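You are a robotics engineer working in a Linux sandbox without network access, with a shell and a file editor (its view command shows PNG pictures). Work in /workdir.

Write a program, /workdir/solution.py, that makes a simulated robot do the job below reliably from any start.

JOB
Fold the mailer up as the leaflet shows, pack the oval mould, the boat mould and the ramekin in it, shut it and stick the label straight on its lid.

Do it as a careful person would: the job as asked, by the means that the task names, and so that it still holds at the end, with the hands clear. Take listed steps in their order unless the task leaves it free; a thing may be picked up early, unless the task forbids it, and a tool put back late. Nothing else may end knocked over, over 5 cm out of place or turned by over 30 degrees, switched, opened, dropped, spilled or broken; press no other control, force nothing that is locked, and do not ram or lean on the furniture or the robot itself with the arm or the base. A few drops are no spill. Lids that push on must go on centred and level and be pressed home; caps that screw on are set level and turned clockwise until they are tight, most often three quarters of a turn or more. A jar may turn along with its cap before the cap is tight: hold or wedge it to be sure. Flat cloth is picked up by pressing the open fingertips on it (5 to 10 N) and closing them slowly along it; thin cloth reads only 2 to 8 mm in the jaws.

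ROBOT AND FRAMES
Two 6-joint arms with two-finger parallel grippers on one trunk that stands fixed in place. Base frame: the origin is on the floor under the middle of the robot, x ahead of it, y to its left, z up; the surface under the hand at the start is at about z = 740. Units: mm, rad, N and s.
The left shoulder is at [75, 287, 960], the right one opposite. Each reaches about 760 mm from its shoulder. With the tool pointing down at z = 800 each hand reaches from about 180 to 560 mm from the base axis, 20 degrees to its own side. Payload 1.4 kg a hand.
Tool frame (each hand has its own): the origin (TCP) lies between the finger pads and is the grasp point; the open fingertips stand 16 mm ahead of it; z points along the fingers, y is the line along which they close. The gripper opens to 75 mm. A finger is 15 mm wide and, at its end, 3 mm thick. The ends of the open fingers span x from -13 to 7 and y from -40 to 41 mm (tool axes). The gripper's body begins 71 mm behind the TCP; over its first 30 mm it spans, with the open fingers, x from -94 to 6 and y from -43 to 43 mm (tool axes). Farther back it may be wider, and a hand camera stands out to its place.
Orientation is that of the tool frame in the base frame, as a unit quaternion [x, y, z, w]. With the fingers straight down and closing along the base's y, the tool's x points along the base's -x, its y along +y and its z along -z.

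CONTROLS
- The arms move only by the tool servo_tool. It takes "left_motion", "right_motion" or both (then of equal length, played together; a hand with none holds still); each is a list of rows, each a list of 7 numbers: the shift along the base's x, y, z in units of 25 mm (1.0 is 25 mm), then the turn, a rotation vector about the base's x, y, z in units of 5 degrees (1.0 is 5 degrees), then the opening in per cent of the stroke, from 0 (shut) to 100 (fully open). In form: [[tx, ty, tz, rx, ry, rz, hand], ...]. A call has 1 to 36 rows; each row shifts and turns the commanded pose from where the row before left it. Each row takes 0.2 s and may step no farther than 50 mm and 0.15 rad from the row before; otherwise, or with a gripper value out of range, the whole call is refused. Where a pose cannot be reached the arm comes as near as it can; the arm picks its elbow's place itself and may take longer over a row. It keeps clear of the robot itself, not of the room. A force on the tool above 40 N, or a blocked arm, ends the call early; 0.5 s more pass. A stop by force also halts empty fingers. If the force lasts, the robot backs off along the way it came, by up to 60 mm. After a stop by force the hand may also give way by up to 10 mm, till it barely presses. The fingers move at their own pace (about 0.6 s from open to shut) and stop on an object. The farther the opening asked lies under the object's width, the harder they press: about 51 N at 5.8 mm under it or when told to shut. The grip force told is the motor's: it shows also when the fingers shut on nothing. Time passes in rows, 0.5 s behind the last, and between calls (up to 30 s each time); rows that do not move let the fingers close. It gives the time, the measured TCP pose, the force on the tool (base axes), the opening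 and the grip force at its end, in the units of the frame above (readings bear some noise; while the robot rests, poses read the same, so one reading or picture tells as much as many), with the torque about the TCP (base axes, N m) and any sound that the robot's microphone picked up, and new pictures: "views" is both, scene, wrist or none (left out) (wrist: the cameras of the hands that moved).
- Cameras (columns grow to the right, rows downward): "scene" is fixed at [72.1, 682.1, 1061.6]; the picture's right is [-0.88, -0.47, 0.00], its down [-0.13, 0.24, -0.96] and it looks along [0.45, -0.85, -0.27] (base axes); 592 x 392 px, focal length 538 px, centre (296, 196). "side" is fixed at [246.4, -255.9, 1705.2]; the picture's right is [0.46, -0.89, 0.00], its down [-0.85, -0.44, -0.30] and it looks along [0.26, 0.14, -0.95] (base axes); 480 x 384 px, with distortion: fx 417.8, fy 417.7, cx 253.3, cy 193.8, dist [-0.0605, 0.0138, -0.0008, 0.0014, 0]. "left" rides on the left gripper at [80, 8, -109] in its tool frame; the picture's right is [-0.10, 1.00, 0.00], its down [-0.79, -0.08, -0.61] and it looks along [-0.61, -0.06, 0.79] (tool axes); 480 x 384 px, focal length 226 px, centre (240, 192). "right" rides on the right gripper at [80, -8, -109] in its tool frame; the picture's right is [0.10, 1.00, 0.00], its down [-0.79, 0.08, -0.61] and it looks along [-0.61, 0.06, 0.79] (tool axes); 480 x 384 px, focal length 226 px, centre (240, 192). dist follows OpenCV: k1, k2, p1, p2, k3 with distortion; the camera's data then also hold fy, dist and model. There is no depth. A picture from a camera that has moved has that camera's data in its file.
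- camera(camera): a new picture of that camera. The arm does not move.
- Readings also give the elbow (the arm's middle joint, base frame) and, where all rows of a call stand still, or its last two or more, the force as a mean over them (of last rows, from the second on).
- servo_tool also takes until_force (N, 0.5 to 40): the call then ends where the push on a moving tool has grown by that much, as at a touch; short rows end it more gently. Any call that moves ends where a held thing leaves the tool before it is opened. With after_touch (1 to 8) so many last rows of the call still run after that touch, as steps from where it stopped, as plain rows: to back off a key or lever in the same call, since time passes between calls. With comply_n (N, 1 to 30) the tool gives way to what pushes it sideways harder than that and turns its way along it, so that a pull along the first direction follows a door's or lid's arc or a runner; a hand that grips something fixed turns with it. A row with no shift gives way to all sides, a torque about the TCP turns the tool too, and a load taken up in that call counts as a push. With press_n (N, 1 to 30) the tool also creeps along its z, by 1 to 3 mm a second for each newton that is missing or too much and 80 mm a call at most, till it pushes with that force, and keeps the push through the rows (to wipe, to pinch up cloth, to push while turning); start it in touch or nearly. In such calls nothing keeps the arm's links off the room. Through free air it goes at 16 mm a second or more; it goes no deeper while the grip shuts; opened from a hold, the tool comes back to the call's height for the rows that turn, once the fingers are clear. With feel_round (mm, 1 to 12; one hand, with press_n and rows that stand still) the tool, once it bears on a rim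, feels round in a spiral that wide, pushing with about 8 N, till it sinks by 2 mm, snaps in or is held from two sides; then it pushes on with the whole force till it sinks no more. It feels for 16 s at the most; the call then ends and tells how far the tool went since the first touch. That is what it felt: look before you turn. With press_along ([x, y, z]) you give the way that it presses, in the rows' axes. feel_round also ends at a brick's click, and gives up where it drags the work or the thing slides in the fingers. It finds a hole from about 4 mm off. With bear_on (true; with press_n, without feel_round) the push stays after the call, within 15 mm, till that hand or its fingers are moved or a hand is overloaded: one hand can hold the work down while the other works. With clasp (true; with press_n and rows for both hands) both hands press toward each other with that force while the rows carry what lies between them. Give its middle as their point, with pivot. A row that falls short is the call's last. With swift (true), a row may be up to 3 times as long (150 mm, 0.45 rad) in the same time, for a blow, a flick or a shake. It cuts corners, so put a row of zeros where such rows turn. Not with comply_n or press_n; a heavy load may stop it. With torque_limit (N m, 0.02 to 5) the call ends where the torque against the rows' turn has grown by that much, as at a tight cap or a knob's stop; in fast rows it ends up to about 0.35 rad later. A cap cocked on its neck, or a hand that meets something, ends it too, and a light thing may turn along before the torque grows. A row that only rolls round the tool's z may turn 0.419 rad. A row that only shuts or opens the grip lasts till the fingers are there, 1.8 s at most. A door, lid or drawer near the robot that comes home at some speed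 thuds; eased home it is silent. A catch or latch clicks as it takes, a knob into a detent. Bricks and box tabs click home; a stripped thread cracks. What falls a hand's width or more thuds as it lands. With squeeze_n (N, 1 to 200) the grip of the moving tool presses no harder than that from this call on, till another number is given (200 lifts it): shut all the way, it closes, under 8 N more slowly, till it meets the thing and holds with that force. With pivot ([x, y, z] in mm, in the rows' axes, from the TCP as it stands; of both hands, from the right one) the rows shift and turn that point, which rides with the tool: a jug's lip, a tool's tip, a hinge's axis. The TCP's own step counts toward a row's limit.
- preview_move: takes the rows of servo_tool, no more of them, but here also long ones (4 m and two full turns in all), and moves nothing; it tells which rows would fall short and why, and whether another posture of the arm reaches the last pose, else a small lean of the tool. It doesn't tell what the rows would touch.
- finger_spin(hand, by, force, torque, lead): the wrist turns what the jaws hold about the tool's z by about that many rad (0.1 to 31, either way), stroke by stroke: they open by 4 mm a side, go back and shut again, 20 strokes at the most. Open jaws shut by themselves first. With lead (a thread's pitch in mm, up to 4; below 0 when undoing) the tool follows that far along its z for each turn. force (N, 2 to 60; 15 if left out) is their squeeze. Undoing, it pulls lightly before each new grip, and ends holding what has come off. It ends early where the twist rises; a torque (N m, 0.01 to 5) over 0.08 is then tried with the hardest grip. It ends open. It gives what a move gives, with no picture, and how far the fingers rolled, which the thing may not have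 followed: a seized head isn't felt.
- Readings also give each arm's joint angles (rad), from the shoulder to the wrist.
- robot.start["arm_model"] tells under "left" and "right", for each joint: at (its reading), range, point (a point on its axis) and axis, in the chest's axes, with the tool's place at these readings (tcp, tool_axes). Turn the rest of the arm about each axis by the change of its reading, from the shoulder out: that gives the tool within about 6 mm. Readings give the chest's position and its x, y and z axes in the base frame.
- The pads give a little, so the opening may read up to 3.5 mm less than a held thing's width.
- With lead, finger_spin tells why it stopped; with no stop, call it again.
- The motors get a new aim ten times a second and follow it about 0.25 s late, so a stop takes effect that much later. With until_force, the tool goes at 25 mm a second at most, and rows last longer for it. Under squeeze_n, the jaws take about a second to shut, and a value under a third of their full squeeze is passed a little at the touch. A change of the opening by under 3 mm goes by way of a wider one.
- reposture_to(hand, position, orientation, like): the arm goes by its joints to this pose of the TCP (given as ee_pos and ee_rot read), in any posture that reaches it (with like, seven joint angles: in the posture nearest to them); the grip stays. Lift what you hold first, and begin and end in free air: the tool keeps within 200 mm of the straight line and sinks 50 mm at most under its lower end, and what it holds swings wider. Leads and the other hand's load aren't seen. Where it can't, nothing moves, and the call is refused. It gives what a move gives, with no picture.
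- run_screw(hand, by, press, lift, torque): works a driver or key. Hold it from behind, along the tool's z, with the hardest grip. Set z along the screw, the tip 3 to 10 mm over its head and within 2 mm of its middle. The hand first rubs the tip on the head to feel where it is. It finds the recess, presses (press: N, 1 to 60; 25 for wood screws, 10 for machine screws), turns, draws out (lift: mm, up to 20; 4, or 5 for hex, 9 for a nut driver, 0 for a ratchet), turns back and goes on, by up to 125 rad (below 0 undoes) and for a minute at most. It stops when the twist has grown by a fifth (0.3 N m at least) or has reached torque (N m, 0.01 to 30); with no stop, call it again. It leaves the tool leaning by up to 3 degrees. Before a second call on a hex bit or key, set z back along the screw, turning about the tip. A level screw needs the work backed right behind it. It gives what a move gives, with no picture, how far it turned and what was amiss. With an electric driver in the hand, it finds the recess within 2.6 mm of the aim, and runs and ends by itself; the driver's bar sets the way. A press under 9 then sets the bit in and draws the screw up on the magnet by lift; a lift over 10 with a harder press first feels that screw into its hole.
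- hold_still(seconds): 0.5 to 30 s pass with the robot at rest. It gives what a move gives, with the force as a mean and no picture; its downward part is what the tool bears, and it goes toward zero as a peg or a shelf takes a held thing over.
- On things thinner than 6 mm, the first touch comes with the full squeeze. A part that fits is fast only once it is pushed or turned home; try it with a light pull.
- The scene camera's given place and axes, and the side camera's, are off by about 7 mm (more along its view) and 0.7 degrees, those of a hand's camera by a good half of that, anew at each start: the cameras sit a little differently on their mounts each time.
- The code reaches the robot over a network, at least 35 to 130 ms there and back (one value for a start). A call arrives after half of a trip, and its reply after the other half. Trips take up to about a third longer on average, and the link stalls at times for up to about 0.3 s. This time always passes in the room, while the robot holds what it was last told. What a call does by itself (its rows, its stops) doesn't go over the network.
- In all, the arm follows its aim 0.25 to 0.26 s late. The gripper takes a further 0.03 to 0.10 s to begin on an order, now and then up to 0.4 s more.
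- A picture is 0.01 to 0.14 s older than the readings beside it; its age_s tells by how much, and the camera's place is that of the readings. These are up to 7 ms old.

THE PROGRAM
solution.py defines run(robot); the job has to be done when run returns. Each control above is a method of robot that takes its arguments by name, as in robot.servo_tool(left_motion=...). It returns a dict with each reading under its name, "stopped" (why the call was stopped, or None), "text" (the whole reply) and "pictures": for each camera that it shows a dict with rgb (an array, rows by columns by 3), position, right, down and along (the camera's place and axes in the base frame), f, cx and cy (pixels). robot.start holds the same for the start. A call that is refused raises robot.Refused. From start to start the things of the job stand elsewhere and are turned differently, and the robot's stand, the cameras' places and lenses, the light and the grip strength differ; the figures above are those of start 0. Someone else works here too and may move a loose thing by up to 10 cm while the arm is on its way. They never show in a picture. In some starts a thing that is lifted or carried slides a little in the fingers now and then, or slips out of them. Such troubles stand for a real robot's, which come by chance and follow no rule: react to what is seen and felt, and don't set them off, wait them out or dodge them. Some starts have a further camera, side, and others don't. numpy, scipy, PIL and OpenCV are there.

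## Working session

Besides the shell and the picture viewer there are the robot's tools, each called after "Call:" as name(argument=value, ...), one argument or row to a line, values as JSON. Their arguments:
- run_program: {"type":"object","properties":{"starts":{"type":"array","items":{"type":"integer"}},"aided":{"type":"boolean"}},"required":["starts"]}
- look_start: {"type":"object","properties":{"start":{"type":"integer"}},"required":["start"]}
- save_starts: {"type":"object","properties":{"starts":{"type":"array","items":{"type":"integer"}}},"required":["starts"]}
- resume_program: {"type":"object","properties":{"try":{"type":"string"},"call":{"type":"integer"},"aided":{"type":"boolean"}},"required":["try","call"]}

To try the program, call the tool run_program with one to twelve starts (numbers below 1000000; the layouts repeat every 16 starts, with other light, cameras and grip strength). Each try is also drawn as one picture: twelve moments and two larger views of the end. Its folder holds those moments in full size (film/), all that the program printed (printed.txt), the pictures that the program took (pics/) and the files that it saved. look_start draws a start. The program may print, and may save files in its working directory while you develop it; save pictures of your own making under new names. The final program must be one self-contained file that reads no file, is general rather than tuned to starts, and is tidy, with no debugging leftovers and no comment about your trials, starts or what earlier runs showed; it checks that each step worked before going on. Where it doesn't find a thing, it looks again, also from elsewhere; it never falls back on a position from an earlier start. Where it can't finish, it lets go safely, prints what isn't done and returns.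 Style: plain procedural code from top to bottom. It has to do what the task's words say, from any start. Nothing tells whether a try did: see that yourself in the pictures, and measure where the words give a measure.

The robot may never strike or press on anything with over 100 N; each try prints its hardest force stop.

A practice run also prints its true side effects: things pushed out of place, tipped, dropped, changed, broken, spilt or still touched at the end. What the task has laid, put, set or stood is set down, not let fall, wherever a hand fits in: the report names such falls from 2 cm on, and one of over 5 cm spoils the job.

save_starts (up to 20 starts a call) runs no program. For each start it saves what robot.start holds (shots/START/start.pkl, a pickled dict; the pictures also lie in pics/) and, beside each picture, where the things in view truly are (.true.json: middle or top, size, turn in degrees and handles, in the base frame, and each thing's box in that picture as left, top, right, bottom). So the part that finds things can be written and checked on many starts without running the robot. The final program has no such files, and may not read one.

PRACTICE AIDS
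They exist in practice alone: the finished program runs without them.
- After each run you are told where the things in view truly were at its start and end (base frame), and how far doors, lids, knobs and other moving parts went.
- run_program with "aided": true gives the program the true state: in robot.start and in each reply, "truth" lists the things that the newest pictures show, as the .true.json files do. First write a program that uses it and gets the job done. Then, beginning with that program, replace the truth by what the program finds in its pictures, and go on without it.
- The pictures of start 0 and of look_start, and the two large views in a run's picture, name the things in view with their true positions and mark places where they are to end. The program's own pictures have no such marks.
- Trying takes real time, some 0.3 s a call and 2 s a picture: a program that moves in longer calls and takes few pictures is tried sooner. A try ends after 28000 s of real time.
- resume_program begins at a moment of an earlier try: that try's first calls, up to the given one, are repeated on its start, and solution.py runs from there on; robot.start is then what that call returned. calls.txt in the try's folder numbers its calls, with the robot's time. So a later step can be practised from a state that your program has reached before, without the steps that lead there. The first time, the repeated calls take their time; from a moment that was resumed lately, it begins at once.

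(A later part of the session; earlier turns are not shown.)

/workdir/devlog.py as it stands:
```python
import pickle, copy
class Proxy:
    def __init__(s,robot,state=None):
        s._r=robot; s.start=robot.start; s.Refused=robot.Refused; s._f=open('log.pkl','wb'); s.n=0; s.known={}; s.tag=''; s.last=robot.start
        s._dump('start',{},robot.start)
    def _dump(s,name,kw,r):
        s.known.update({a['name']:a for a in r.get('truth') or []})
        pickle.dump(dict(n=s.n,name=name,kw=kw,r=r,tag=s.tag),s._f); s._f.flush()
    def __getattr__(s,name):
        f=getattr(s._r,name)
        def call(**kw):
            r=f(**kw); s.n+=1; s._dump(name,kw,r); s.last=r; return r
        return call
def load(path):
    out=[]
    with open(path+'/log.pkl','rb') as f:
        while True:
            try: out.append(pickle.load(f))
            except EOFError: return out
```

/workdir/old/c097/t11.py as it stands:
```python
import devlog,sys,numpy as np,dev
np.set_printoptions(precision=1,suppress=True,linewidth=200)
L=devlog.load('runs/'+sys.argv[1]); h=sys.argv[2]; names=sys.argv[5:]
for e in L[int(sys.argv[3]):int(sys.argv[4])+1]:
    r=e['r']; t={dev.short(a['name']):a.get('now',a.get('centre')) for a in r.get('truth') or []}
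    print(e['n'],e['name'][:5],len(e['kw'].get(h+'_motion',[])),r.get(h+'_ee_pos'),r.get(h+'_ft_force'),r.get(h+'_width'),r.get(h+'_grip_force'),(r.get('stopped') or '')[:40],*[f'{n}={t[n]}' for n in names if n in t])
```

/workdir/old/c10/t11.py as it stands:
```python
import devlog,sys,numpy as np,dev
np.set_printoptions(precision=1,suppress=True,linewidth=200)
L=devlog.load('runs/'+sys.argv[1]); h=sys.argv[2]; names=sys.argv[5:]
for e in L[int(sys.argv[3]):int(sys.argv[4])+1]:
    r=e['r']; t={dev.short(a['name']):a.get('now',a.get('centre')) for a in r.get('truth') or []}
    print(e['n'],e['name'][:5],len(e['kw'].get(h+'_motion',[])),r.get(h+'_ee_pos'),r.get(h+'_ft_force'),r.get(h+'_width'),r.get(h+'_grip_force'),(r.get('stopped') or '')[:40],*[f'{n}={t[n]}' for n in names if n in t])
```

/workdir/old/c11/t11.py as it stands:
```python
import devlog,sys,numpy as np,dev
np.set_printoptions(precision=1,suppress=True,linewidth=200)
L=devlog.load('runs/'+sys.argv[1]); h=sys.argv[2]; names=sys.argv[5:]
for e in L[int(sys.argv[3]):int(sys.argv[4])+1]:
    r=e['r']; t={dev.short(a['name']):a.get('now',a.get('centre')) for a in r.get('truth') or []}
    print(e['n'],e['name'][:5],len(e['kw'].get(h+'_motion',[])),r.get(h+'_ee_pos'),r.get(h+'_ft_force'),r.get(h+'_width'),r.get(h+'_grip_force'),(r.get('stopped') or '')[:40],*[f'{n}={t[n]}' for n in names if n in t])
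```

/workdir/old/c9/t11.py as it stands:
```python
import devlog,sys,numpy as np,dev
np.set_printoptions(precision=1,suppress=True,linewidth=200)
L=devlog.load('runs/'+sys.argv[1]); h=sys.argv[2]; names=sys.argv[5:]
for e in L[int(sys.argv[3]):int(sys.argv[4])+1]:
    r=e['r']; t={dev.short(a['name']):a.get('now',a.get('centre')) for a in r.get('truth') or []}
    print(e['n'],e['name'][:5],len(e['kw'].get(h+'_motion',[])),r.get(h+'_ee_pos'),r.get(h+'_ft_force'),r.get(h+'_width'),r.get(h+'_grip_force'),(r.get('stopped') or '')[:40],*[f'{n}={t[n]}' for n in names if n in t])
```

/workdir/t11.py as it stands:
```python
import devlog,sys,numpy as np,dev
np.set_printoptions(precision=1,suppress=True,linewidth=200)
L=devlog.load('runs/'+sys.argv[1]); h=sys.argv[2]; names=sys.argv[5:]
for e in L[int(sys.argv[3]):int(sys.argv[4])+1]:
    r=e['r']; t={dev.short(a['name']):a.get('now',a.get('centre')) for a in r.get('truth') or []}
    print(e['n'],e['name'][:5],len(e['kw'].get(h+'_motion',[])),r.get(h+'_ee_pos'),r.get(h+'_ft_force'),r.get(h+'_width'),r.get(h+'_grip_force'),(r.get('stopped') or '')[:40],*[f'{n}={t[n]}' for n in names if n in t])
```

```bash
cd /workdir && sed -n '/^649/,/^660/p;/^700/,/^716/p' runs/108_start72/out.txt | grep -v 'NEAR' | cut -c1-170; python3 t11.py 108_start72 left 654 657; sed -n '/^639/,/^648/p' runs/108_start69/out.txt | cut -c1-170; for d in runs/108_*; do grep -h ' strip \[' $d/out.txt | sed 's/ strip//; s/[LR][a-z]*=[0-9]* //g; s/\.[0-9]//g' | paste -s | cut -c1-260; done
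```

```text
649 felt [ 4.2 81.6 55. ] lid=-4 @[385.0, -34.0, 741.0] 1 t0
654 over [-0.5 88.  75.5] 9.7  @[385.0, -35.0, 741.0] 1 t0
655 strip [ 2.2 82.3 59.1] 10.7 Lfear=90 @[385.0, -35.0, 741.0] 1 t0
656 strip [ -6.6 112.9   5.1] [2.0, 0.6, 12.1] Linner=87 Ltop=92 @[385.0, -38.0, 741.0] 1 t0
662 obs left 0.63 moved [1.  0.8] 0.1 err [-1.5  3.1] -0.3  outerR~80 topR~79
667 felt [ 3.4 81.7 54.8]  @[386.0, -41.0, 741.0] 1 t0
672 over [ 1.9 87.2 76.4] 10.1  @[386.0, -42.0, 741.0] 1 t0
673 strip [-2.6 82.3 58.2] 10.4  @[386.0, -42.0, 741.0] 1 t0
674 strip [-7.5 84.5 50.9] [0.9, 3.7, 26.1] Linner=85 Ltop=94 @[386.0, -42.0, 741.0] 1 t0
678 obs right 0.63 moved [-0.5 -2.7] 0.0 err [-3.  -3.6] -0.3 
679 MARK strip
682 pinch [ 51.2  22.8 171.8] 1.9 flap=-0.5 lid=-1.4 back~91.3 Lwing=92.4 Rwing=92.3 lid=-1 @[386.0, -43.0, 741.0] 1 t0
683 (-15, 55.0) [ 65.   26.3 166.9] 1.8 flap=49.1 lid=-8.3 back~91.3 Lwing=92.4 Rwing=92.3 Lbear=91 flap=49 lid=-8 @[386.0, -43.0, 741.0] 1 t0
684 (-35, 114) [ 95.1  26.3 151.9] 1.8 flap=108.7 lid=-23.1 back~91.3 Lwing=92.4 Rwing=92.3 flap=109 lid=-23 @[386.0, -43.0, 741.0] 1 t0
685 back [ 54.9  26.  167.1] 2.1 flap=56.4 lid=1.1 back~91.3 Lwing=92.4 Rwing=92.3 flap=56 lid=1 @[386.0, -43.0, 741.0] 1 t0
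686 off [  5.4  53.8 205. ] 29.9 flap=57.4 lid~1.1 back=85.1 Lwing=92.4 Rwing=92.3 back=85 @[386.0, -43.0, 741.0] 1 t0
691 obs right 0.6 moved [-0.5 -1.2] -0.2 err [-3.5 -3.9] -0.5  flap=58
692 MARK flap
693 FORCED shut
698 bad flap=53.6 lid=39.9 back~85.1 flap=54 lid=40 @[386.0, -43.0, 741.0] 1 t0
699 STOP stopped in row 5 (right hand): the held thing left the tool; the commanded pose is now the
700 STOP stopped in row 1 (left hand): the held thing left the tool; the commanded pose is now the 
700 STOP stopped in row 1 (left hand): the held thing left the tool; the commanded pose is now the 
707 obs right 0.55 moved [-0.2 -1.3] 0.1 err [-3.6 -3.2] -0.4  lid=40 flap=90 wingL=-60 wingR=90 back=80 bearR~81
707 obs right 0.55 moved [-0.2 -1.3] 0.1 err [-3.6 -3.2] -0.4  lid=40 flap=90 wingL=-60 wingR=90 back=80 bearR~81
712 obs left 0.5 moved [2.1 5.2] 0.1 err [-1.5  2. ] -0.3  bearL~81
712 obs left 0.5 moved [2.1 5.2] 0.1 err [-1.5  2. ] -0.3  bearL~81
717 felt [-11.7  82.7  53.1] Lwing=100 back=91 flap=59 lid=20 @[387.0, -49.0, 741.0] 1 t0
717 felt [-11.7  82.7  53.1] Lwing=100 back=91 flap=59 lid=20 @[387.0, -49.0, 741.0] 1 t0
722 over [-15.2  88.5  74.4] 10.1 Lwing=92 @[387.0, -50.0, 741.0] 1 t0
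722 over [-15.2  88.5  74.4] 10.1 Lwing=92 @[387.0, -50.0, 741.0] 1 t0
723 strip [-14.   83.5  58.7] 10.7  @[387.0, -50.0, 741.0] 1 t0
723 strip [-14.   83.5  58.7] 10.7  @[387.0, -50.0, 741.0] 1 t0
724 strip [-19.2  84.9  52.2] [0.0, 0.5, 25.3]  @[387.0, -50.0, 741.0] 1 t0
724 strip [-19.2  84.9  52.2] [0.0, 0.5, 25.3]  @[387.0, -50.0, 741.0] 1 t0
728 obs right 0.53 moved [-0.  -2.7] -0.2 err [-2.4 -2.7] -0.4  lid~41
728 obs right 0.53 moved [-0.  -2.7] -0.2 err [-2.4 -2.7] -0.4  lid~41
729 MARK strip
729 MARK strip
731 reopened [ 44.8 -15.7 155.6] flap=36.1 lid=-11.2 back~91.3 flap=36 lid=-11 @[387.0, -50.0, 741.0] 1 t0
731 reopened [ 44.8 -15.7 155.6] flap=36.1 lid=-11.2 back~91.3 flap=36 lid=-11 @[387.0, -50.0, 741.0] 1 t0
732 off flap~36.1 lid=-0.9 back=85.0 back=85 lid=-1 @[387.0, -50.0, 741.0] 1 t0
732 off flap~36.1 lid=-0.9 back=85.0 back=85 lid=-1 @[387.0, -50.0, 741.0] 1 t0
737 pinch [ 44.5  23.3 174.4] 2.1 flap=53.9 lid=2.0 back~85.0 Lwing=92.4 Rwing=92.2 flap=54 lid=2 @[387.0, -50.0, 741.0] 1 t0
737 pinch [ 44.5  23.3 174.4] 2.1 flap=53.9 lid=2.0 back~85.0 Lwing=92.4 Rwing=92.2 flap=54 lid=2 @[387.0, -50.0, 741.0] 1 t0
738 (-15, 80.0) [ 65.3  22.5 165.6] 2.1 flap=83.0 lid=-12.5 back~85.0 Lwing=92.4 Rwing=92.2 flap=83 lid=-12 @[387.0, -50.0, 741.0] 1 t0
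738 (-15, 80.0) [ 65.3  22.5 165.6] 2.1 flap=83.0 lid=-12.5 back~85.0 Lwing=92.4 Rwing=92.2 flap=83 lid=-12 @[387.0, -50.0, 741.0] 1 t0
739 (-35, 114) [ 95.6  22.7 146.6] 2.1 flap=116.0 lid=-31.6 back~85.0 Lwing=92.4 Rwing=92.2 flap=116 lid=-32 @[387.0, -50.0, 741.0] 1 t0
739 (-35, 114) [ 95.6  22.7 146.6] 2.1 flap=116.0 lid=-31.6 back~85.0 Lwing=92.4 Rwing=92.2 flap=116 lid=-32 @[387.0, -50.0, 741.0] 1 t0
740 back [ 58.2  23.3 171.2] 2.2 flap=65.3 lid=-6.4 back~85.0 Lwing=92.4 Rwing=92.2 flap=65 lid=-6 @[387.0, -50.0, 741.0] 1 t0
740 back [ 58.2  23.3 171.2] 2.2 flap=65.3 lid=-6.4 back~85.0 Lwing=92.4 Rwing=92.2 flap=65 lid=-6 @[387.0, -50.0, 741.0] 1 t0
741 off [  7.5  51.2 207.8] 30.3 flap=63.9 lid~-6.4 back=84.9 Lwing=92.4 Rwing=92.2  @[387.0, -50.0, 741.0] 1 t0
741 off [  7.5  51.2 207.8] 30.3 flap=63.9 lid~-6.4 back=84.9 Lwing=92.4 Rwing=92.2  @[387.0, -50.0, 741.0] 1 t0
746 obs right 0.61 moved [-0.4 -0.9] 0.1 err [-2.8 -3.6] -0.3  flap=58
746 obs right 0.61 moved [-0.4 -0.9] 0.1 err [-2.8 -3.6] -0.3  flap=58
747 MARK flap
747 MARK flap
750 at [ 90.9 -11.9 135.8] [ 16.6 -11.9 136. ] 74.3 flap=63.8 lid=-6.2 back~85.0 [-18.8  87.9  52.5]  @[387.0, -50.0, 741.0] 1 t0
750 at [ 90.9 -11.9 135.8] [ 16.6 -11.9 136. ] 74.3 flap=63.8 lid=-6.2 back~85.0 [-18.8  87.9  52.5]  @[387.0, -50.0, 741.0] 1 t0
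751 on [ 50.1 -11.3 136.8] [-23.9 -11.3 144.3] 74.4 flap=63.7 lid=7.7 back~85.0 [-18.8  87.9  52.5] flap=64 lid=8 @[387.0, -50.0, 741.0] 1 t0
751 on [ 50.1 -11.3 136.8] [-23.9 -11.3 144.3] 74.4 flap=63.7 lid=7.7 back~85.0 [-18.8  87.9  52.5] flap=64 lid=8 @[387.0, -50.0, 741.0] 1 t0
752 tip [ 21.4 -12.  137.4] [ 25.2 -11.  132.9] N 1.5 lag 1.8 lid=20 @[387.0, -51.0, 741.0] 1 t0
752 tip [ 21.4 -12.  137.4] [ 25.2 -11.  132.9] N 1.5 lag 1.8 lid=20 @[387.0, -51.0, 741.0] 1 t0
753 tip [ -2.8 -12.  123.3] [  7.  -12.6 125.5] N 1.7 lag 8.9 lid=35 @[387.0, -51.0, 741.0] 1 t0
753 tip [ -2.8 -12.  123.3] [  7.  -12.6 125.5] N 1.7 lag 8.9 lid=35 @[387.0, -51.0, 741.0] 1 t0
754 tip [ -2.8 -12.  123.3] [ -1.6 -12.6 121.9] N 2.8 lag 0.0 lid=42 @[387.0, -51.0, 741.0] 1 t0
754 tip [ -2.8 -12.  123.3] [ -1.6 -12.6 121.9] N 2.8 lag 0.0 lid=42 @[387.0, -51.0, 741.0] 1 t0
754 2.5 [ -1.6 -12.6 121.9] [-72.7 -12.5 144.6] 74.6 flap=63.7 lid=42.1 back~85.0 [-18.8  87.8  52.6]  @[387.0, -51.0, 741.0] 1 t0
754 2.5 [ -1.6 -12.6 121.9] [-72.7 -12.5 144.6] 74.6 flap=63.7 lid=42.1 back~85.0 [-18.8  87.8  52.6]  @[387.0, -51.0, 741.0] 1 t0
755 (array([ -2.8, -12. , 123.3]), array([0., 0., 0.])) [-13.5 -12.2 122.9] [-58.2 -12.3 139.4] 47.6 flap=63.6 lid=47.4 back~85.0 [-18.9  87.5  52.9] lid=47 @[385.0, -51.
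755 (array([ -2.8, -12. , 123.3]), array([0., 0., 0.])) [-13.5 -12.2 122.9] [-58.2 -12.3 139.4] 47.6 flap=63.6 lid=47.4 back~85.0 [-18.9  87.5  52.9] lid=47 @[385.0, -51.
756 (array([ -2.8, -12. , 123.3]), array([0.9, 0. , 0.1])) [ -9.1 -13.4 122.5] [-54.  -13.5 138.2] 47.5 flap=63.5 lid=46.1 back~85.0 [-18.9  87.5  52.9]  @[385.0, -51.0, 
756 (array([ -2.8, -12. , 123.3]), array([0.9, 0. , 0.1])) [ -9.1 -13.4 122.5] [-54.  -13.5 138.2] 47.5 flap=63.5 lid=46.1 back~85.0 [-18.9  87.5  52.9]  @[385.0, -51.0, 
757 (array([ -2.8, -12. , 123.3]), array([1.5, 0. , 0.2])) [ -5.1 -14.2 122.8] [-50.3 -14.3 137.7] 47.6 flap=63.5 lid=44.4 back~85.0 [-18.5  87.4  53. ] lid=44 @[385.0, -
757 (array([ -2.8, -12. , 123.3]), array([1.5, 0. , 0.2])) [ -5.1 -14.2 122.8] [-50.3 -14.3 137.7] 47.6 flap=63.5 lid=44.4 back~85.0 [-18.5  87.4  53. ] lid=44 @[385.0, -
758 (array([ -2.8, -12. , 123.3]), array([1.6, 0. , 0.3])) [ -0.9 -11.9 119.9] [-48.5 -11.9 124.8] 47.9 flap=71.7 lid=42.1 back~85.0 [-18.5  87.4  53. ] flap=72 lid=42 @[
758 (array([ -2.8, -12. , 123.3]), array([1.6, 0. , 0.3])) [ -0.9 -11.9 119.9] [-48.5 -11.9 124.8] 47.9 flap=71.7 lid=42.1 back~85.0 [-18.5  87.4  53. ] flap=72 lid=42 @[
759 (array([ -2.8, -12. , 123.3]), array([1.4, 0. , 1. ])) [ -0.5 -12.1 120.4] [-48.2 -12.1 125.2] 47.9 flap=71.7 lid=42.1 back~85.0 [-18.5  87.4  53. ]  @[385.0, -52.0, 
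759 (array([ -2.8, -12. , 123.3]), array([1.4, 0. , 1. ])) [ -0.5 -12.1 120.4] [-48.2 -12.1 125.2] 47.9 flap=71.7 lid=42.1 back~85.0 [-18.5  87.4  53. ]  @[385.0, -52.0, 
760 (array([ -2.8, -12. , 123.3]), array([1. , 0. , 1.7])) [ -0.4 -12.2 121.2] [-48.1 -12.2 125.9] 47.9 flap=70.9 lid=42.1 back~85.0 [-18.5  87.4  53. ]  @[385.0, -52.0, 
760 (array([ -2.8, -12. , 123.3]), array([1. , 0. , 1.7])) [ -0.4 -12.2 121.2] [-48.1 -12.2 125.9] 47.9 flap=70.9 lid=42.1 back~85.0 [-18.5  87.4  53. ]  @[385.0, -52.0, 
761 (array([ -2.1, -12. , 120.3]), array([0.8, 0. , 2.2])) [ -1.5 -16.1 121.5] [-48.5 -15.8 118. ] 47.2 flap=83.1 lid=41.3 back~85.0 [-18.5  87.4  53. ] flap=83 @[385.0, 
761 (array([ -2.1, -12. , 120.3]), array([0.8, 0. , 2.2])) [ -1.5 -16.1 121.5] [-48.5 -15.8 118. ] 47.2 flap=83.1 lid=41.3 back~85.0 [-18.5  87.4  53. ] flap=83 @[385.0, 
762 (array([ -2.1, -12. , 116.3]), array([0.8, 0. , 2.2])) [  0.  -17.2 120.2] [-40.9 -17.4 109.1] 42.4 flap=102.1 lid=40.9 back~85.0 [-19.2  87.7  52.6] flap=102 @[385.0
762 (array([ -2.1, -12. , 116.3]), array([0.8, 0. , 2.2])) [  0.  -17.2 120.2] [-40.9 -17.4 109.1] 42.4 flap=102.1 lid=40.9 back~85.0 [-19.2  87.7  52.6] flap=102 @[385.0
763 (array([ -2.1, -12. , 116.3]), array([0.9, 0. , 1.6])) [ -0.4 -16.  119.2] [-41.3 -16.1 108.1] 42.3 flap=102.0 lid=41.5 back~85.0 [-19.2  87.7  52.6]  @[385.0, -52.0,
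763 (array([ -2.1, -12. , 116.3]), array([0.9, 0. , 1.6])) [ -0.4 -16.  119.2] [-41.3 -16.1 108.1] 42.3 flap=102.0 lid=41.5 back~85.0 [-19.2  87.7  52.6]  @[385.0, -52.0,
764 (array([ -1.8, -12. , 110.5]), array([0.9, 0. , 1.2])) [  0.9 -15.4 112. ] [-39.2 -15.8  95.2] 43.5 flap=113.4 lid=44.6 back~85.0 [-18.9  87.5  52.7] flap=113 lid=45 
764 (array([ -1.8, -12. , 110.5]), array([0.9, 0. , 1.2])) [  0.9 -15.4 112. ] [-39.2 -15.8  95.2] 43.5 flap=113.4 lid=44.6 back~85.0 [-18.9  87.5  52.7] flap=113 lid=45 
765 (array([ -2.8, -12. , 104.6]), array([0.7, 0. , 1.2])) [ -2.4 -15.7 105.9] [-33.6 -16.   88.2] 35.8 flap=126.0 lid=50.7 back~85.0 [-19.   87.5  52.8] flap=126 lid=51 
765 (array([ -2.8, -12. , 104.6]), array([0.7, 0. , 1.2])) [ -2.4 -15.7 105.9] [-33.6 -16.   88.2] 35.8 flap=126.0 lid=50.7 back~85.0 [-19.   87.5  52.8] flap=126 lid=51 
766 (array([ -7.9, -12. ,  97.5]), array([0.7, 0. , 1.2])) [ -0.2 -15.9 104.8] [-32.8 -16.7  79.9] 41.0 flap=127.2 lid=50.6 back~85.0 [-19.   87.4  52.9]  @[385.0, -52.0,
766 (array([ -7.9, -12. ,  97.5]), array([0.7, 0. , 1.2])) [ -0.2 -15.9 104.8] [-32.8 -16.7  79.9] 41.0 flap=127.2 lid=50.6 back~85.0 [-19.   87.4  52.9]  @[385.0, -52.0,
767 (array([ -7.9, -12. ,  97.5]), array([-0.1,  0. ,  1.1])) [ -1.2 -14.8 102.8] [-30.7 -15.3  79.9] 37.4 flap=130.6 lid=51.3 back~85.0 [-19.   87.4  52.9] flap=131 @[38
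767 (array([ -7.9, -12. ,  97.5]), array([-0.1,  0. ,  1.1])) [ -1.2 -14.8 102.8] [-30.7 -15.3  79.9] 37.4 flap=130.6 lid=51.3 back~85.0 [-19.   87.4  52.9] flap=131 @[38
768 (array([ -7.9, -12. ,  97.5]), array([-0.9,  0. ,  1.1])) [ -2.2 -16.1 102.7] [-31.8 -16.6  79.8] 37.4 flap=130.4 lid=51.4 back~85.0 [-19.   87.4  52.9]  @[385.0, -52
768 (array([ -7.9, -12. ,  97.5]), array([-0.9,  0. ,  1.1])) [ -2.2 -16.1 102.7] [-31.8 -16.6  79.8] 37.4 flap=130.4 lid=51.4 back~85.0 [-19.   87.4  52.9]  @[385.0, -52
769 (array([-13.8, -12. ,  89.1]), array([-1.4,  0. ,  1. ])) [ -7.6 -15.6  96. ] [-37.  -16.3  67.3] 41.1 flap=124.8 lid=61.2 back~85.0 [-18.7  87.3  53. ] flap=125 lid=
769 (array([-13.8, -12. ,  89.1]), array([-1.4,  0. ,  1. ])) [ -7.6 -15.6  96. ] [-37.  -16.3  67.3] 41.1 flap=124.8 lid=61.2 back~85.0 [-18.7  87.3  53. ] flap=125 lid=
770 (array([-13.8, -12. ,  89.1]), array([-2. ,  0. ,  0.8])) [-11.4 -14.5  91.1] [-38.1 -14.8  65.4] 37.0 flap=125.3 lid=65.2 back~85.0 [-18.7  87.3  53. ] lid=65 @[385.
770 (array([-13.8, -12. ,  89.1]), array([-2. ,  0. ,  0.8])) [-11.4 -14.5  91.1] [-38.1 -14.8  65.4] 37.0 flap=125.3 lid=65.2 back~85.0 [-18.7  87.3  53. ] lid=65 @[385.
771 [-12.7 -12.   83.3] [-21.5 -10.2  75.2] [-65.6  -9.4  65.1] 45.3 flap=95.5 lid=81.6 back~85.0 [-18.9  87.   53.3] flap=96 front=85 lid=82 @[385.0, -52.0, 741.0] -1 t0
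771 [-12.7 -12.   83.3] [-21.5 -10.2  75.2] [-65.6  -9.4  65.1] 45.3 flap=95.5 lid=81.6 back~85.0 [-18.9  87.   53.3] flap=96 front=85 lid=82 @[385.0, -52.0, 741.0] -1 t0
772 [-15.2 -12.   75.1] [-36.7  -6.   63.7] [-84.7  -6.1  74.6] 49.3 flap=88.1 lid=91.3 back~85.0 [-18.9  87.   53.3] flap=88 lid=91 @[384.0, -52.0, 741.0] -1 t0
772 [-15.2 -12.   75.1] [-36.7  -6.   63.7] [-84.7  -6.1  74.6] 49.3 flap=88.1 lid=91.3 back~85.0 [-18.9  87.   53.3] flap=88 lid=91 @[384.0, -52.0, 741.0] -1 t0
773 [-19.  -12.   56.8] [-35.4  -6.3  62.1] [-81.4  -7.4  78.5] 48.9 flap=88.1 lid=91.4 back~85.0 [-18.5  87.2  53.1]  @[385.0, -52.0, 741.0] -1 t0
773 [-19.  -12.   56.8] [-35.4  -6.3  62.1] [-81.4  -7.4  78.5] 48.9 flap=88.1 lid=91.4 back~85.0 [-18.5  87.2  53.1]  @[385.0, -52.0, 741.0] -1 t0
774 left [ -8.7 128.4 170.4] [-48.6 128.5 163.4] 40.5 flap=90.0 lid=89.2 back=91.3 [-18.7  87.   53.4] back=91 flap=90 lid=89 @[385.0, -52.0, 741.0] -1 t0
774 left [ -8.7 128.4 170.4] [-48.6 128.5 163.4] 40.5 flap=90.0 lid=89.2 back=91.3 [-18.7  87.   53.4] back=91 flap=90 lid=89 @[385.0, -52.0, 741.0] -1 t0
780 obs right 0.61 moved [-2.9 -2. ] -1.6 err [-2.7 -3.7] -0.9  lid=87 flap=90 wingL=91 wingR=90 back=85
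780 obs right 0.61 moved [-2.9 -2. ] -1.6 err [-2.7 -3.7] -0.9  lid=87 flap=90 wingL=91 wingR=90 back=85
781 MARK shut
781 MARK shut
781 MARK _shut_lid
781 MARK _shut_lid
781 swing right [0, 0, 0] 30 [60, 88]
781 swing right [0, 0, 0] 30 [60, 88]
784 swing right [0, 0, 0] 15 [88, 66]
784 swing right [0, 0, 0] 15 [88, 66]
788 refit [-0.5  0.9  3.2] -0.05189980729208893
788 refit [-0.5  0.9  3.2] -0.05189980729208893
799 taken [   9. -329.  138.] yaw 20 39 [854.0, 902.0] tip [ -12.4 -336.3  159.6] [-24.8 190.6 131.1] [384. -52.]
799 taken [   9. -329.  138.] yaw 20 39 [854.0, 902.0] tip [ -12.4 -336.3  159.6] [-24.8 190.6 131.1] [384. -52.]
801 MARK label
801 MARK label
805 obs left 0.58 moved [0.6 6.3] 0.1 err [-2.   2.7] -0.8 
805 obs left 0.58 moved [0.6 6.3] 0.1 err [-2.   2.7] -0.8 
807 swing right [-110, 0, 0] 3 [84, 13]
807 swing right [-110, 0, 0] 3 [84, 13]
813 over [  4. -18.  87.] yaw 0 40 [803.0, 852.0] tip [-19.1 -17.1 112.7] [ 42.1 128.9 142.3] [384. -52.]
813 over [  4. -18.  87.] yaw 0 40 [803.0, 852.0] tip [-19.1 -17.1 112.7] [ 42.1 128.9 142.3] [384. -52.]
816 trim [5.3 3.2] 1.1270069392395472
816 trim [5.3 3.2] 1.1270069392395472
819 laid [  2. -19.  66.] yaw -1 2 [799.0, 814.0] tip [-29.2 -16.6  75.2] [ 39.2  36.7 173.5] [383. -52.]
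819 laid [  2. -19.  66.] yaw -1 2 [799.0, 814.0] tip [-29.2 -16.6  75.2] [ 39.2  36.7 173.5] [383. -52.]
825 out [  0.3 -19.   59. ] yaw 0 2 [797.0, 801.0] tip [-53.3 -14.5  73.8] [ 25.1 -19.6  59.2] [382. -52.]
825 out [  0.3 -19.   59. ] yaw 0 2 [797.0, 801.0] tip [-53.3 -14.5  73.8] [ 25.1 -19.6  59.2] [382. -52.]
827 swing right [-50, 0, 0] 17 [45, 149]
827 swing right [-50, 0, 0] 17 [45, 149]
835 end [ -0.7 -19.   59. ] yaw 0 3 [797.0, 801.0] tip [ -49.1 -174.8  192.7] [ 40.7  38.3 171. ] [382. -52.]
835 end [ -0.7 -19.   59. ] yaw 0 3 [797.0, 801.0] tip [ -49.1 -174.8  192.7] [ 40.7  38.3 171. ] [382. -52.]
836 label [0.  1.6] -0.5089537010520796
836 label [0.  1.6] -0.5089537010520796
836 MARK _stick_label
836 MARK _stick_label
836 REPORT The mailer is folded, packed, shut and labelled.
836 REPORT The mailer is folded, packed, shut and labelled.
836 swing left [0, 0, 0] 90 [84, 156]
836 swing left [0, 0, 0] 90 [84, 156]
837 swing right [0, 0, 0] 134 [149, 149]
837 swing right [0, 0, 0] 134 [149, 149]
838 MARK end
838 MARK end
838 END real 1642 cpu 43 sim 1410.7
838 END real 1642 cpu 43 sim 1410.7
654 servo 1 [379.9, 70.3, 823.6] [-4.2, 1.5, 1.7] 9.7 0.2 
655 servo 9 [381.9, 64.9, 807.0] [-5.9, 3.5, 11.5] 10.7 2.7 
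656 servo 6 [371.7, 93.2, 755.5] [2.0, 0.6, 12.1] 8.7 0.0 
657 servo 14 [377.3, 124.6, 874.2] [-0.8, -1.8, -4.3] 9.2 0.0 
639 felt [-11.6  82.9  54.3] Lwing=99 back=91 flap=55 lid=44 @[393.0, -47.0, 741.0] -1 t0
644 over [-15.   88.9  74. ] 8.9 Lwing=92 @[394.0, -48.0, 741.0] -1 t0
645 strip [-28.4  99.   29.1] 8.9  @[394.0, -48.0, 741.0] -1 t0
651 obs left 0.55 moved [-0.8  0.5] 0.3 err [-4.6  6.6] 0.1  flap~60
655 felt [-13.4  82.9  52.2] Lwing=100 @[394.0, -53.0, 741.0] -1 t0
657 over [-13.7  88.9  74.9] 9.9 Lwing=92 @[394.0, -53.0, 741.0] -1 t0
658 strip [-16.8  84.2  58.7] 10.7  @[394.0, -53.0, 741.0] -1 t0
659 strip [-21.5  85.8  51.2] [0.9, 2.6, 26.8]  @[394.0, -53.0, 741.0] -1 t0
663 obs right 0.59 moved [ 3.9 -6.9] 0.0 err [-0.8 -1.1] 0.1 
664 MARK strip
666 reopened [ 49.2 -16.  162.4] flap=55.4 lid=-15.8 back~91.3 lid=-16 @[394.0, -54.0, 741.0] -1 t0
667 off flap~55.4 lid=1.0 back=84.9 back=85 lid=1 @[394.0, -54.0, 741.0] -1 t0
671 pinch [ 43.4  25.3 172.2] 2.3 flap=51.8 lid=3.8 back~84.9 Lwing=92.2 Rwing=92.8 flap=52 lid=4 @[395.0, -54.0, 741.0] 0 t0
672 (-15, 80.0) [ 67.6  23.4 164.4] 2.3 flap=82.6 lid=-12.2 back~84.9 Lwing=92.2 Rwing=92.8 flap=83 lid=-12 @[395.0, -54.0, 741.0] 0 t0
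673 (-35, 114) [ 98.1  23.1 145.7] 2.3 flap=116.5 lid=-32.2 back~84.9 Lwing=92.2 Rwing=92.8 flap=116 lid=-32 @[395.0, -54.0, 742.0] 0 t0
674 back [ 58.1  23.1 171.1] 2.3 flap=63.8 lid=-5.4 back~84.9 Lwing=92.2 Rwing=92.8 flap=64 lid=-5 @[394.0, -54.0, 742.0] 0 t0
675 off [  9.6  52.3 208.1] 30.2 flap=63.8 lid~-5.4 back=84.9 Lwing=92.2 Rwing=92.8  @[395.0, -54.0, 741.0] 0 t0
680 obs right 0.6 moved [-0.1 -2.4] 0.2 err [-2.  -2.5] -0.6  flap=57 topL~79
681 MARK flap
684 at [ 94.  -11.  135.7] [ 19.2 -11.1 135.7] 74.8 flap=63.7 lid=-5.2 back~84.9 [-23.8  94.2  51.1]  @[395.0, -55.0, 741.0] 0 t0
685 on [ 45.5 -11.9 138.5] [-28.8 -11.7 146.9] 74.8 flap=63.7 lid=15.3 back~84.9 [-24.   94.   51.3] lid=15 @[395.0, -55.0, 741.0] 0 t0
686 tip [ 21.4 -12.  137.4] [ 15.9 -10.7 132.3] N 1.5 lag -7.1 lid=27 @[395.0, -55.0, 741.0] 0 t0
687 tip [ -2.8 -12.  123.3] [  0.2 -13.9 124.6] N 0.8 lag 3.2 lid=40 @[395.0, -55.0, 741.0] 0 t0
687 1.1474893941435433 [  0.2 -13.9 124.6] [-71.2 -13.1 146.8] 74.8 flap=63.7 lid=39.6 back~84.9 [-24.   94.   51.3]  @[395.0, -55.0, 741.0] 0 t0
688 (array([ -2.8, -12. , 123.3]), array([0., 0., 0.])) [ -2.4 -13.6 123.7] [-48.  -13.7 138.8] 48.1 flap=63.7 lid=41.6 back~84.9 [-23.6  93.8  51.4] lid=42 @[394.0, -55.
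689 (array([ -2.8, -12. , 123.3]), array([0., 0., 0.])) [ -1.7 -13.6 123.1] [-49.5 -13.4 127.8] 48.1 flap=65.9 lid=41.4 back~84.9 [-23.6  93.8  51.4] flap=66 @[394.0, -55
690 (array([ -2.1, -12. , 120.3]), array([0., 0., 0.])) [ -2.6 -13.  119.5] [-49.2 -12.9 116. ] 46.7 flap=80.9 lid=43.0 back~84.9 [-23.6  93.8  51.4] flap=81 @[394.0, -55
691 (array([ -2.1, -12. , 116.3]), array([0., 0., 0.])) [ -4.7 -13.6 114.7] [-44.6 -13.4 104.1] 41.3 flap=96.7 lid=47.0 back~84.9 [-23.6  93.8  51.4] flap=97 lid=47 @[394
692 (array([ -1.8, -12. , 110.5]), array([0.2, 0. , 0.1])) [ -2.7 -13.4 109.3] [-40.4 -13.2  93.6] 40.9 flap=110.8 lid=48.7 back~84.9 [-23.3  93.7  51.6] flap=111 lid=49 
693 (array([ -2.8, -12. , 104.6]), array([0.2, 0. , 0.1])) [ -5.  -12.9 100.8] [-38.  -12.8  82.6] 37.6 flap=117.7 lid=57.0 back~84.9 [-23.3  93.7  51.6] flap=118 lid=57 
694 (array([ -2.8, -12. , 104.6]), array([0.1, 0. , 0.5])) [ -5.2 -12.7 102.5] [-38.1 -12.5  84.5] 37.5 flap=117.8 lid=55.0 back~84.9 [-23.3  93.7  51.6] lid=55 @[395.0, 
695 (array([ -7.9, -12. ,  97.5]), array([0.3, 0. , 0.6])) [ -6.6 -14.   97.6] [-36.4 -14.1  75.4] 37.2 flap=122.4 lid=59.8 back~84.9 [-23.3  93.7  51.6] flap=122 lid=60 
696 (array([-13.8, -12. ,  89.1]), array([0.3, 0. , 0.6])) [ -5.6 -14.1  96.1] [-31.6 -14.8  69.6] 37.1 flap=130.1 lid=59.8 back~84.9 [-23.1  93.6  51.7] flap=130 @[395.0
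697 (array([-13.8, -12. ,  89.1]), array([-0.9,  0. ,  0.7])) [ -6.8 -14.7  97.9] [-36.8 -15.2  68. ] 42.4 flap=123.2 lid=59.0 back~84.9 [-23.1  93.6  51.7] flap=123 @[39
698 (array([-13.8, -12. ,  89.1]), array([-1.5,  0. ,  0.3])) [-12.9 -15.3  89.1] [-39.6 -15.2  63.5] 37.0 flap=121.5 lid=67.9 back~84.9 [-23.8  93.9  51.2] flap=122 lid=
699 [-12.7 -12.   83.3] [-20.9 -13.5  74.7] [-64.9 -13.   65.3] 45.0 flap=95.7 lid=81.9 back~84.9 [-23.8  93.9  51.2] flap=96 lid=82 @[395.0, -56.0, 741.0] 0 t0
700 [-15.2 -12.   75.1] [-26.2 -10.9  67.7] [-75.3 -10.7  77.3] 50.0 flap=91.1 lid=88.1 back~84.9 [-23.5  93.8  51.4] flap=91 lid=88 @[395.0, -56.0, 741.0] 0 t0
701 [-19.  -12.   56.8] [-25.2 -10.1  60.7] [-72.6 -10.5  75.9] 49.8 flap=88.1 lid=91.4 back~84.9 [-23.7  93.5  51.3] Rtop=88 flap=88 lid=91 @[395.0, -56.0, 741.0] 0 t0
702 left [-11.8 129.2 170.5] [-51.8 129.3 163.6] 40.6 flap=89.1 lid=90.3 back=91.3 [-23.9  93.2  51.6] back=91 @[395.0, -56.0, 741.0] 0 t0
708 obs right 0.58 moved [-1.1 -1.2] 0.6 err [-3.1 -2.7] -0.0  lid=88 flap=90 wingL=91 wingR=90 back=85
709 MARK shut
709 MARK _shut_lid
709 swing right [0, 0, 0] 26 [109, 41]
712 swing right [0, 0, 0] 22 [55, 66]
716 refit [-2.9 -0.7  2.1] -0.10151428314612834
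719 NEAR right {'feeder': -3}
720 NEAR right {'feeder': -3}
721 NEAR right {'feeder': -3}
722 NEAR right {'feeder': -3}
723 NEAR right {'feeder': -3}
727 taken [  61. -317.  139.] yaw -28 40 [855.0, 903.0] tip [  44.  -300.5  160. ] [-18.1 190.2 131. ] [395. -56.]
729 MARK label
733 obs left 0.59 moved [2.1 5.7] -0.1 err [-1.1  3. ] -0.1  outerR~81
735 swing right [-110, 0, 0] 3 [87, 14]
741 over [  3. -21.  95.] yaw 0 40 [810.0, 859.0] tip [-19.2 -18.5 116.7] [ 41.6 129.8 142.6] [395. -56.]
744 trim [5.5 0.4] -0.49352011130085216
750 laid [  1. -23.  67.] yaw 0 5 [799.0, 814.0] tip [-28.3 -18.5  72.6] [ 37.9  34.4 171.9] [394. -56.]
754 out [ -1.6 -22.   59. ] yaw 1 3 [798.0, 801.0] tip [-53.2 -15.9  72. ] [ 26.2 -19.2  60.3] [394. -56.]
756 swing right [-50, 0, 0] 21 [49, 145]
765 end [ -0.6 -22.   59. ] yaw 1 3 [797.0, 801.0] tip [ -58.2 -169.7  194.4] [ 39.5  39.1 169. ] [393. -56.]
766 label [ 0.5 -1.9] 0.16112555560256944
766 MARK _stick_label
766 REPORT The mailer is folded, packed, shut and labelled.
766 swing left [0, 0, 0] 91 [84, 156]
767 swing right [0, 0, 0] 130 [145, 145]
768 MARK end
768 END real 1471 cpu 45 sim 1301.3
613 [-1 82 60] 10  @[375, 6, 741] 1 t0	614 [-7.  83 54] [1, 2, 25]  @[375, 6, 741] 1 t0
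599 [-2 79 59] 9 @[393, -39, 741] -1 t0	600 [-6 81 52] [0, 4, 27]  @[393, -39, 741] -1 t0	645 [-28  99.   29] 8  @[394, -48, 741] -1 t0	658 [-16  84  58] 10  @[394, -53, 741] -1 t0	659 [-21  85  51] [0, 2, 26]  @[394, -53, 741] -1 t0
582 [-1 82 60] 10 @[392, -39, 741] -2 t0	583 [-7 86.  51] [0, 3, 26] @[392, -39, 741] -2 t0
627 [-0 82 60] 10 @[375, 36, 741] -2 t0	628 [-4 82 56] [0, 1, 26]  @[375, 36, 741] -2 t0
655 [ 2 82 59] 10 @[385, -35, 741] 1 t0	656 [ -6 112   5] [2, 0, 12] @[385, -38, 741] 1 t0	673 [-2 82 58] 10  @[386, -42, 741] 1 t0	674 [-7 84 50] [0, 3, 26] @[386, -42, 741] 1 t0	723 [-14.   83  58] 10  @[387, -50, 741] 1 t0	724 [-19  84  52] [0, 0, 25]  @[38
634 [-1 81 60] 10 @[397, -48, 741] -1 t0	635 [-6 83 53] [-0, 3, 24] @[397, -48, 741] -1 t0
581 [-1 82 60] 10 @[402, 7, 741] 0 t0	582 [-5 84 54] [0, 4, 25] @[402, 7, 741] 0 t0
618 [-0 84 60] 9  @[387, 16, 741] -1 t0	619 [-3 85.  56] [2, -0, 26]  @[387, 16, 741] -1 t0	671 [-13  83  60] 10  @[388, 11, 741] 0 t0	672 [-17  84  55] [0, -0, 25]  @[388, 11, 741] 0 t0
621 [ 0 83 62] 9 @[388, -10, 741] -2 t0	622 [-4 84 56] [0, 1, 25] @[388, -10, 741] -2 t0
612 [-0 83 59] 10  @[394, 16, 741] 0 t0	613 [-4 84.  53] [0, 1, 25] @[394, 16, 741] 0 t0

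618 [ 0 83 61] 9  @[404, 40, 741] 1 t0	619 [-2 84 56] [0, 2, 25] @[404, 40, 741] 1 t0
```

```bash
cd /workdir && df -h . | tail -1 && ls && cat label.py
```

```text
/dev/vda        252G  7.8G   74G  10% /
__pycache__
begin.py
build.py
cal.py
chain.py
core.py
d1.txt
d2.txt
dev.py
devlog.py
dry.py
e1.py
e2.py
e3.py
edit.py
fallback1.py
final.py
find.py
job.py
kin.py
label.py
lid.py
mk.sh
mkstub.sh
mont.py
near.sh
o.sh
old
ops.py
pack.py
pics
pre.py
rd.sh
replay.py
room.py
runs
seen.py
shots
solution.py
start0
steps.py
sum.sh
t1.py
t10.py
t11.py
t12.py
t13.py
t14.py
t15.py
t16.py
t17.py
t18.py
t19.py
t2.py
t20.py
t21.py
t22.py
t23.py
t24.py
t25.py
t26.py
t27.py
t28.py
t29.py
t3.py
t30.py
t31.py
t32.py
t4.py
t40.py
t41.py
t42.py
t43.py
t44.py
t45.py
t46.py
t5.py
t6.py
t7.py
t8.py
t9.py
texts.py
vis.py
viz.py
x1.py
x2.py
x3.py
x4.py
from pre import *
def pinch_pose(B,x,z,y=0):
    """the tool's pose for a flat pinch at the near end of a label that lies along B's x"""
    Rm=rotv([0,np.radians(36),0])@tool(-30,90,-90,[0,0,0])[:3,:3]; return B@pose(Rm,np.array([x,y,z])-Rm@TIP)
HELD=inv(pinch_pose(np.eye(4),0,0))@pose(rotv([0,np.radians(36),0]),[0,0,0])@pose(np.eye(3),[29,0,0])
def tell(name):
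    if not dev.R[0].known: return
    a=thing('label'); b=true_box(); print(name,at(inv(b),a['centre']),'yaw',round(a['yaw']+90-heading(b)),a['tilt'],a['foot_top_z'],'tip',where(R),where(L),b[:2,3])
def keep(v,name,B):
    im=v['rgb'].copy()
    for u in proj(v['C'],at(B,np.c_[label_outline()[0],np.zeros(48)])): cv2.circle(im,tuple(np.int32(u+0.5)),0,(255,0,0),-1)
    cv2.imwrite(name+'.png',im[...,::-1]); pickle.dump((v,B),open(name+'.pkl','wb'))
def seek_label(robot):
    for dist in(230,290):
        for T in lookouts(R,S['label'][:3,3],dist):
            travel(robot,R,T,75); B=find_label(look(robot,R))
            if B is not None: S['label']=B; return
    raise RuntimeError('the label is not to be seen')
def take_label(robot):
    """pinch the end of the label that stands out of the feeder and peel the label off"""
    for _ in range(3):
        seek_label(robot); B=S['label']; travel(robot,R,pinch_pose(B,-75,70,10),24); go(robot,R,pinch_pose(B,-62,18,8),step=15)
        B=fit_label(look(robot,R),B,(9,5,4,2,2))
        if B is None: go(robot,R,pinch_pose(S['label'],-75,70,10)); print('no refit'); continue
        print('refit',(inv(S['label'])@B)[:3,3],heading(inv(S['label'])@B))
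        go(robot,R,pinch_pose(B,-44,5),step=10,tol=1.5); go(robot,R,pinch_pose(B,-29,4),step=5,tol=1); jaw(robot,R,0)
        go(robot,R,pinch_pose(B,-27,20),pinch_pose(B,-28,45),pinch_pose(B,-40,80),step=6); go(robot,R,pinch_pose(B,-85,80),step=15); tell('taken')
        if fit_label(look(robot,R),B) is None: return
        jaw(robot,R,24)
    raise RuntimeError('the label does not come off the feeder')
ABOVE=key((-4,20,90),[40,40,170])
def see_label(robot,due,least):
    """where the left hand's camera sees the label, in the frame where it is due"""
    v=look(robot,L); keep(v,'held' if least<0.5 else 'stuck',due); seen=fit_label(v,due,(20,14,9,5,3,2),least,0.15)
    if seen is not None: d=inv(due)@seen; return shifted(turned(np.degrees(np.arctan2(-d[0,1],d[1,1]))),[d[0,3],d[1,3],0])
def lay_label(robot):
    """touch the label's far end to the lid, roll the rest down, and draw the fingers out while the other hand pins it"""
    spot=lambda:S['box']@shifted(np.eye(4),[0,-17.5,61]); arc=lambda a:pinch_pose(spot(),26-57*cs(a)[0],57*cs(a)[1]+6); a=(-4,28,90); aside=key(a,[40,130,140])
    observe(robot,L,slack=9); run_keys(robot,L,OUT,aside); travel(robot,R,raised(arc(38),45)); go(robot,R,raised(arc(38),14),step=12,tol=1); tell('over')
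    run_keys(robot,L,aside,ABOVE,step=25); slip=see_label(robot,true_pose(R)@HELD,0.3); trim=np.eye(4)
    if slip is not None: print('trim',slip[:2,3],heading(slip)); slip[:2,3]-=np.clip(slip[:2,3],-5,5); trim=HELD@inv(slip)@inv(HELD)
    go(robot,R,raised(arc(38),10)@trim,step=5,tol=1); go(robot,R,*[arc(t)@trim for t in(38,28,16,4)],step=4); tell('laid')
    press(robot,L,a,[25,-20],14,z=60); jaw(robot,R,8); T=S[R]['aim']
    go(robot,R,shifted(T,bv([-24,0,0])),step=2); tell('out'); run_keys(robot,L,key(a,[25,-20,60]),key(a,[28,-20,85]),ABOVE,aside,step=20)
    go(robot,R,shifted(T,bv([-35,-30,45])),step=15); travel(robot,R,rest(R)); run_keys(robot,L,aside,ABOVE,key(a,[15,-20,85]),step=25)
    for x in(9,-9,-28):
        run_keys(robot,L,key(a,[at_box(L)[0],-20,72]),key(a,[x,-20,72]),key(a,[x,-20,60]),key(a,[x,-20,60],0,(0,0,-9)),step=6,still=2)
    run_keys(robot,L,key(a,[-28,-20,75]),ABOVE,step=20); off=see_label(robot,spot(),0.6); tell('end')
    run_keys(robot,L,ABOVE,aside,step=25)
    if off is None: raise RuntimeError('the label is not seen on the lid')
    print('label',off[:2,3],heading(off))
    if np.abs(off[:2,3]).max()>20 or abs(heading(off))>10: raise RuntimeError('the label has stuck askew')
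def stick_label(robot):
    take_label(robot); mark('label'); lay_label(robot)
```

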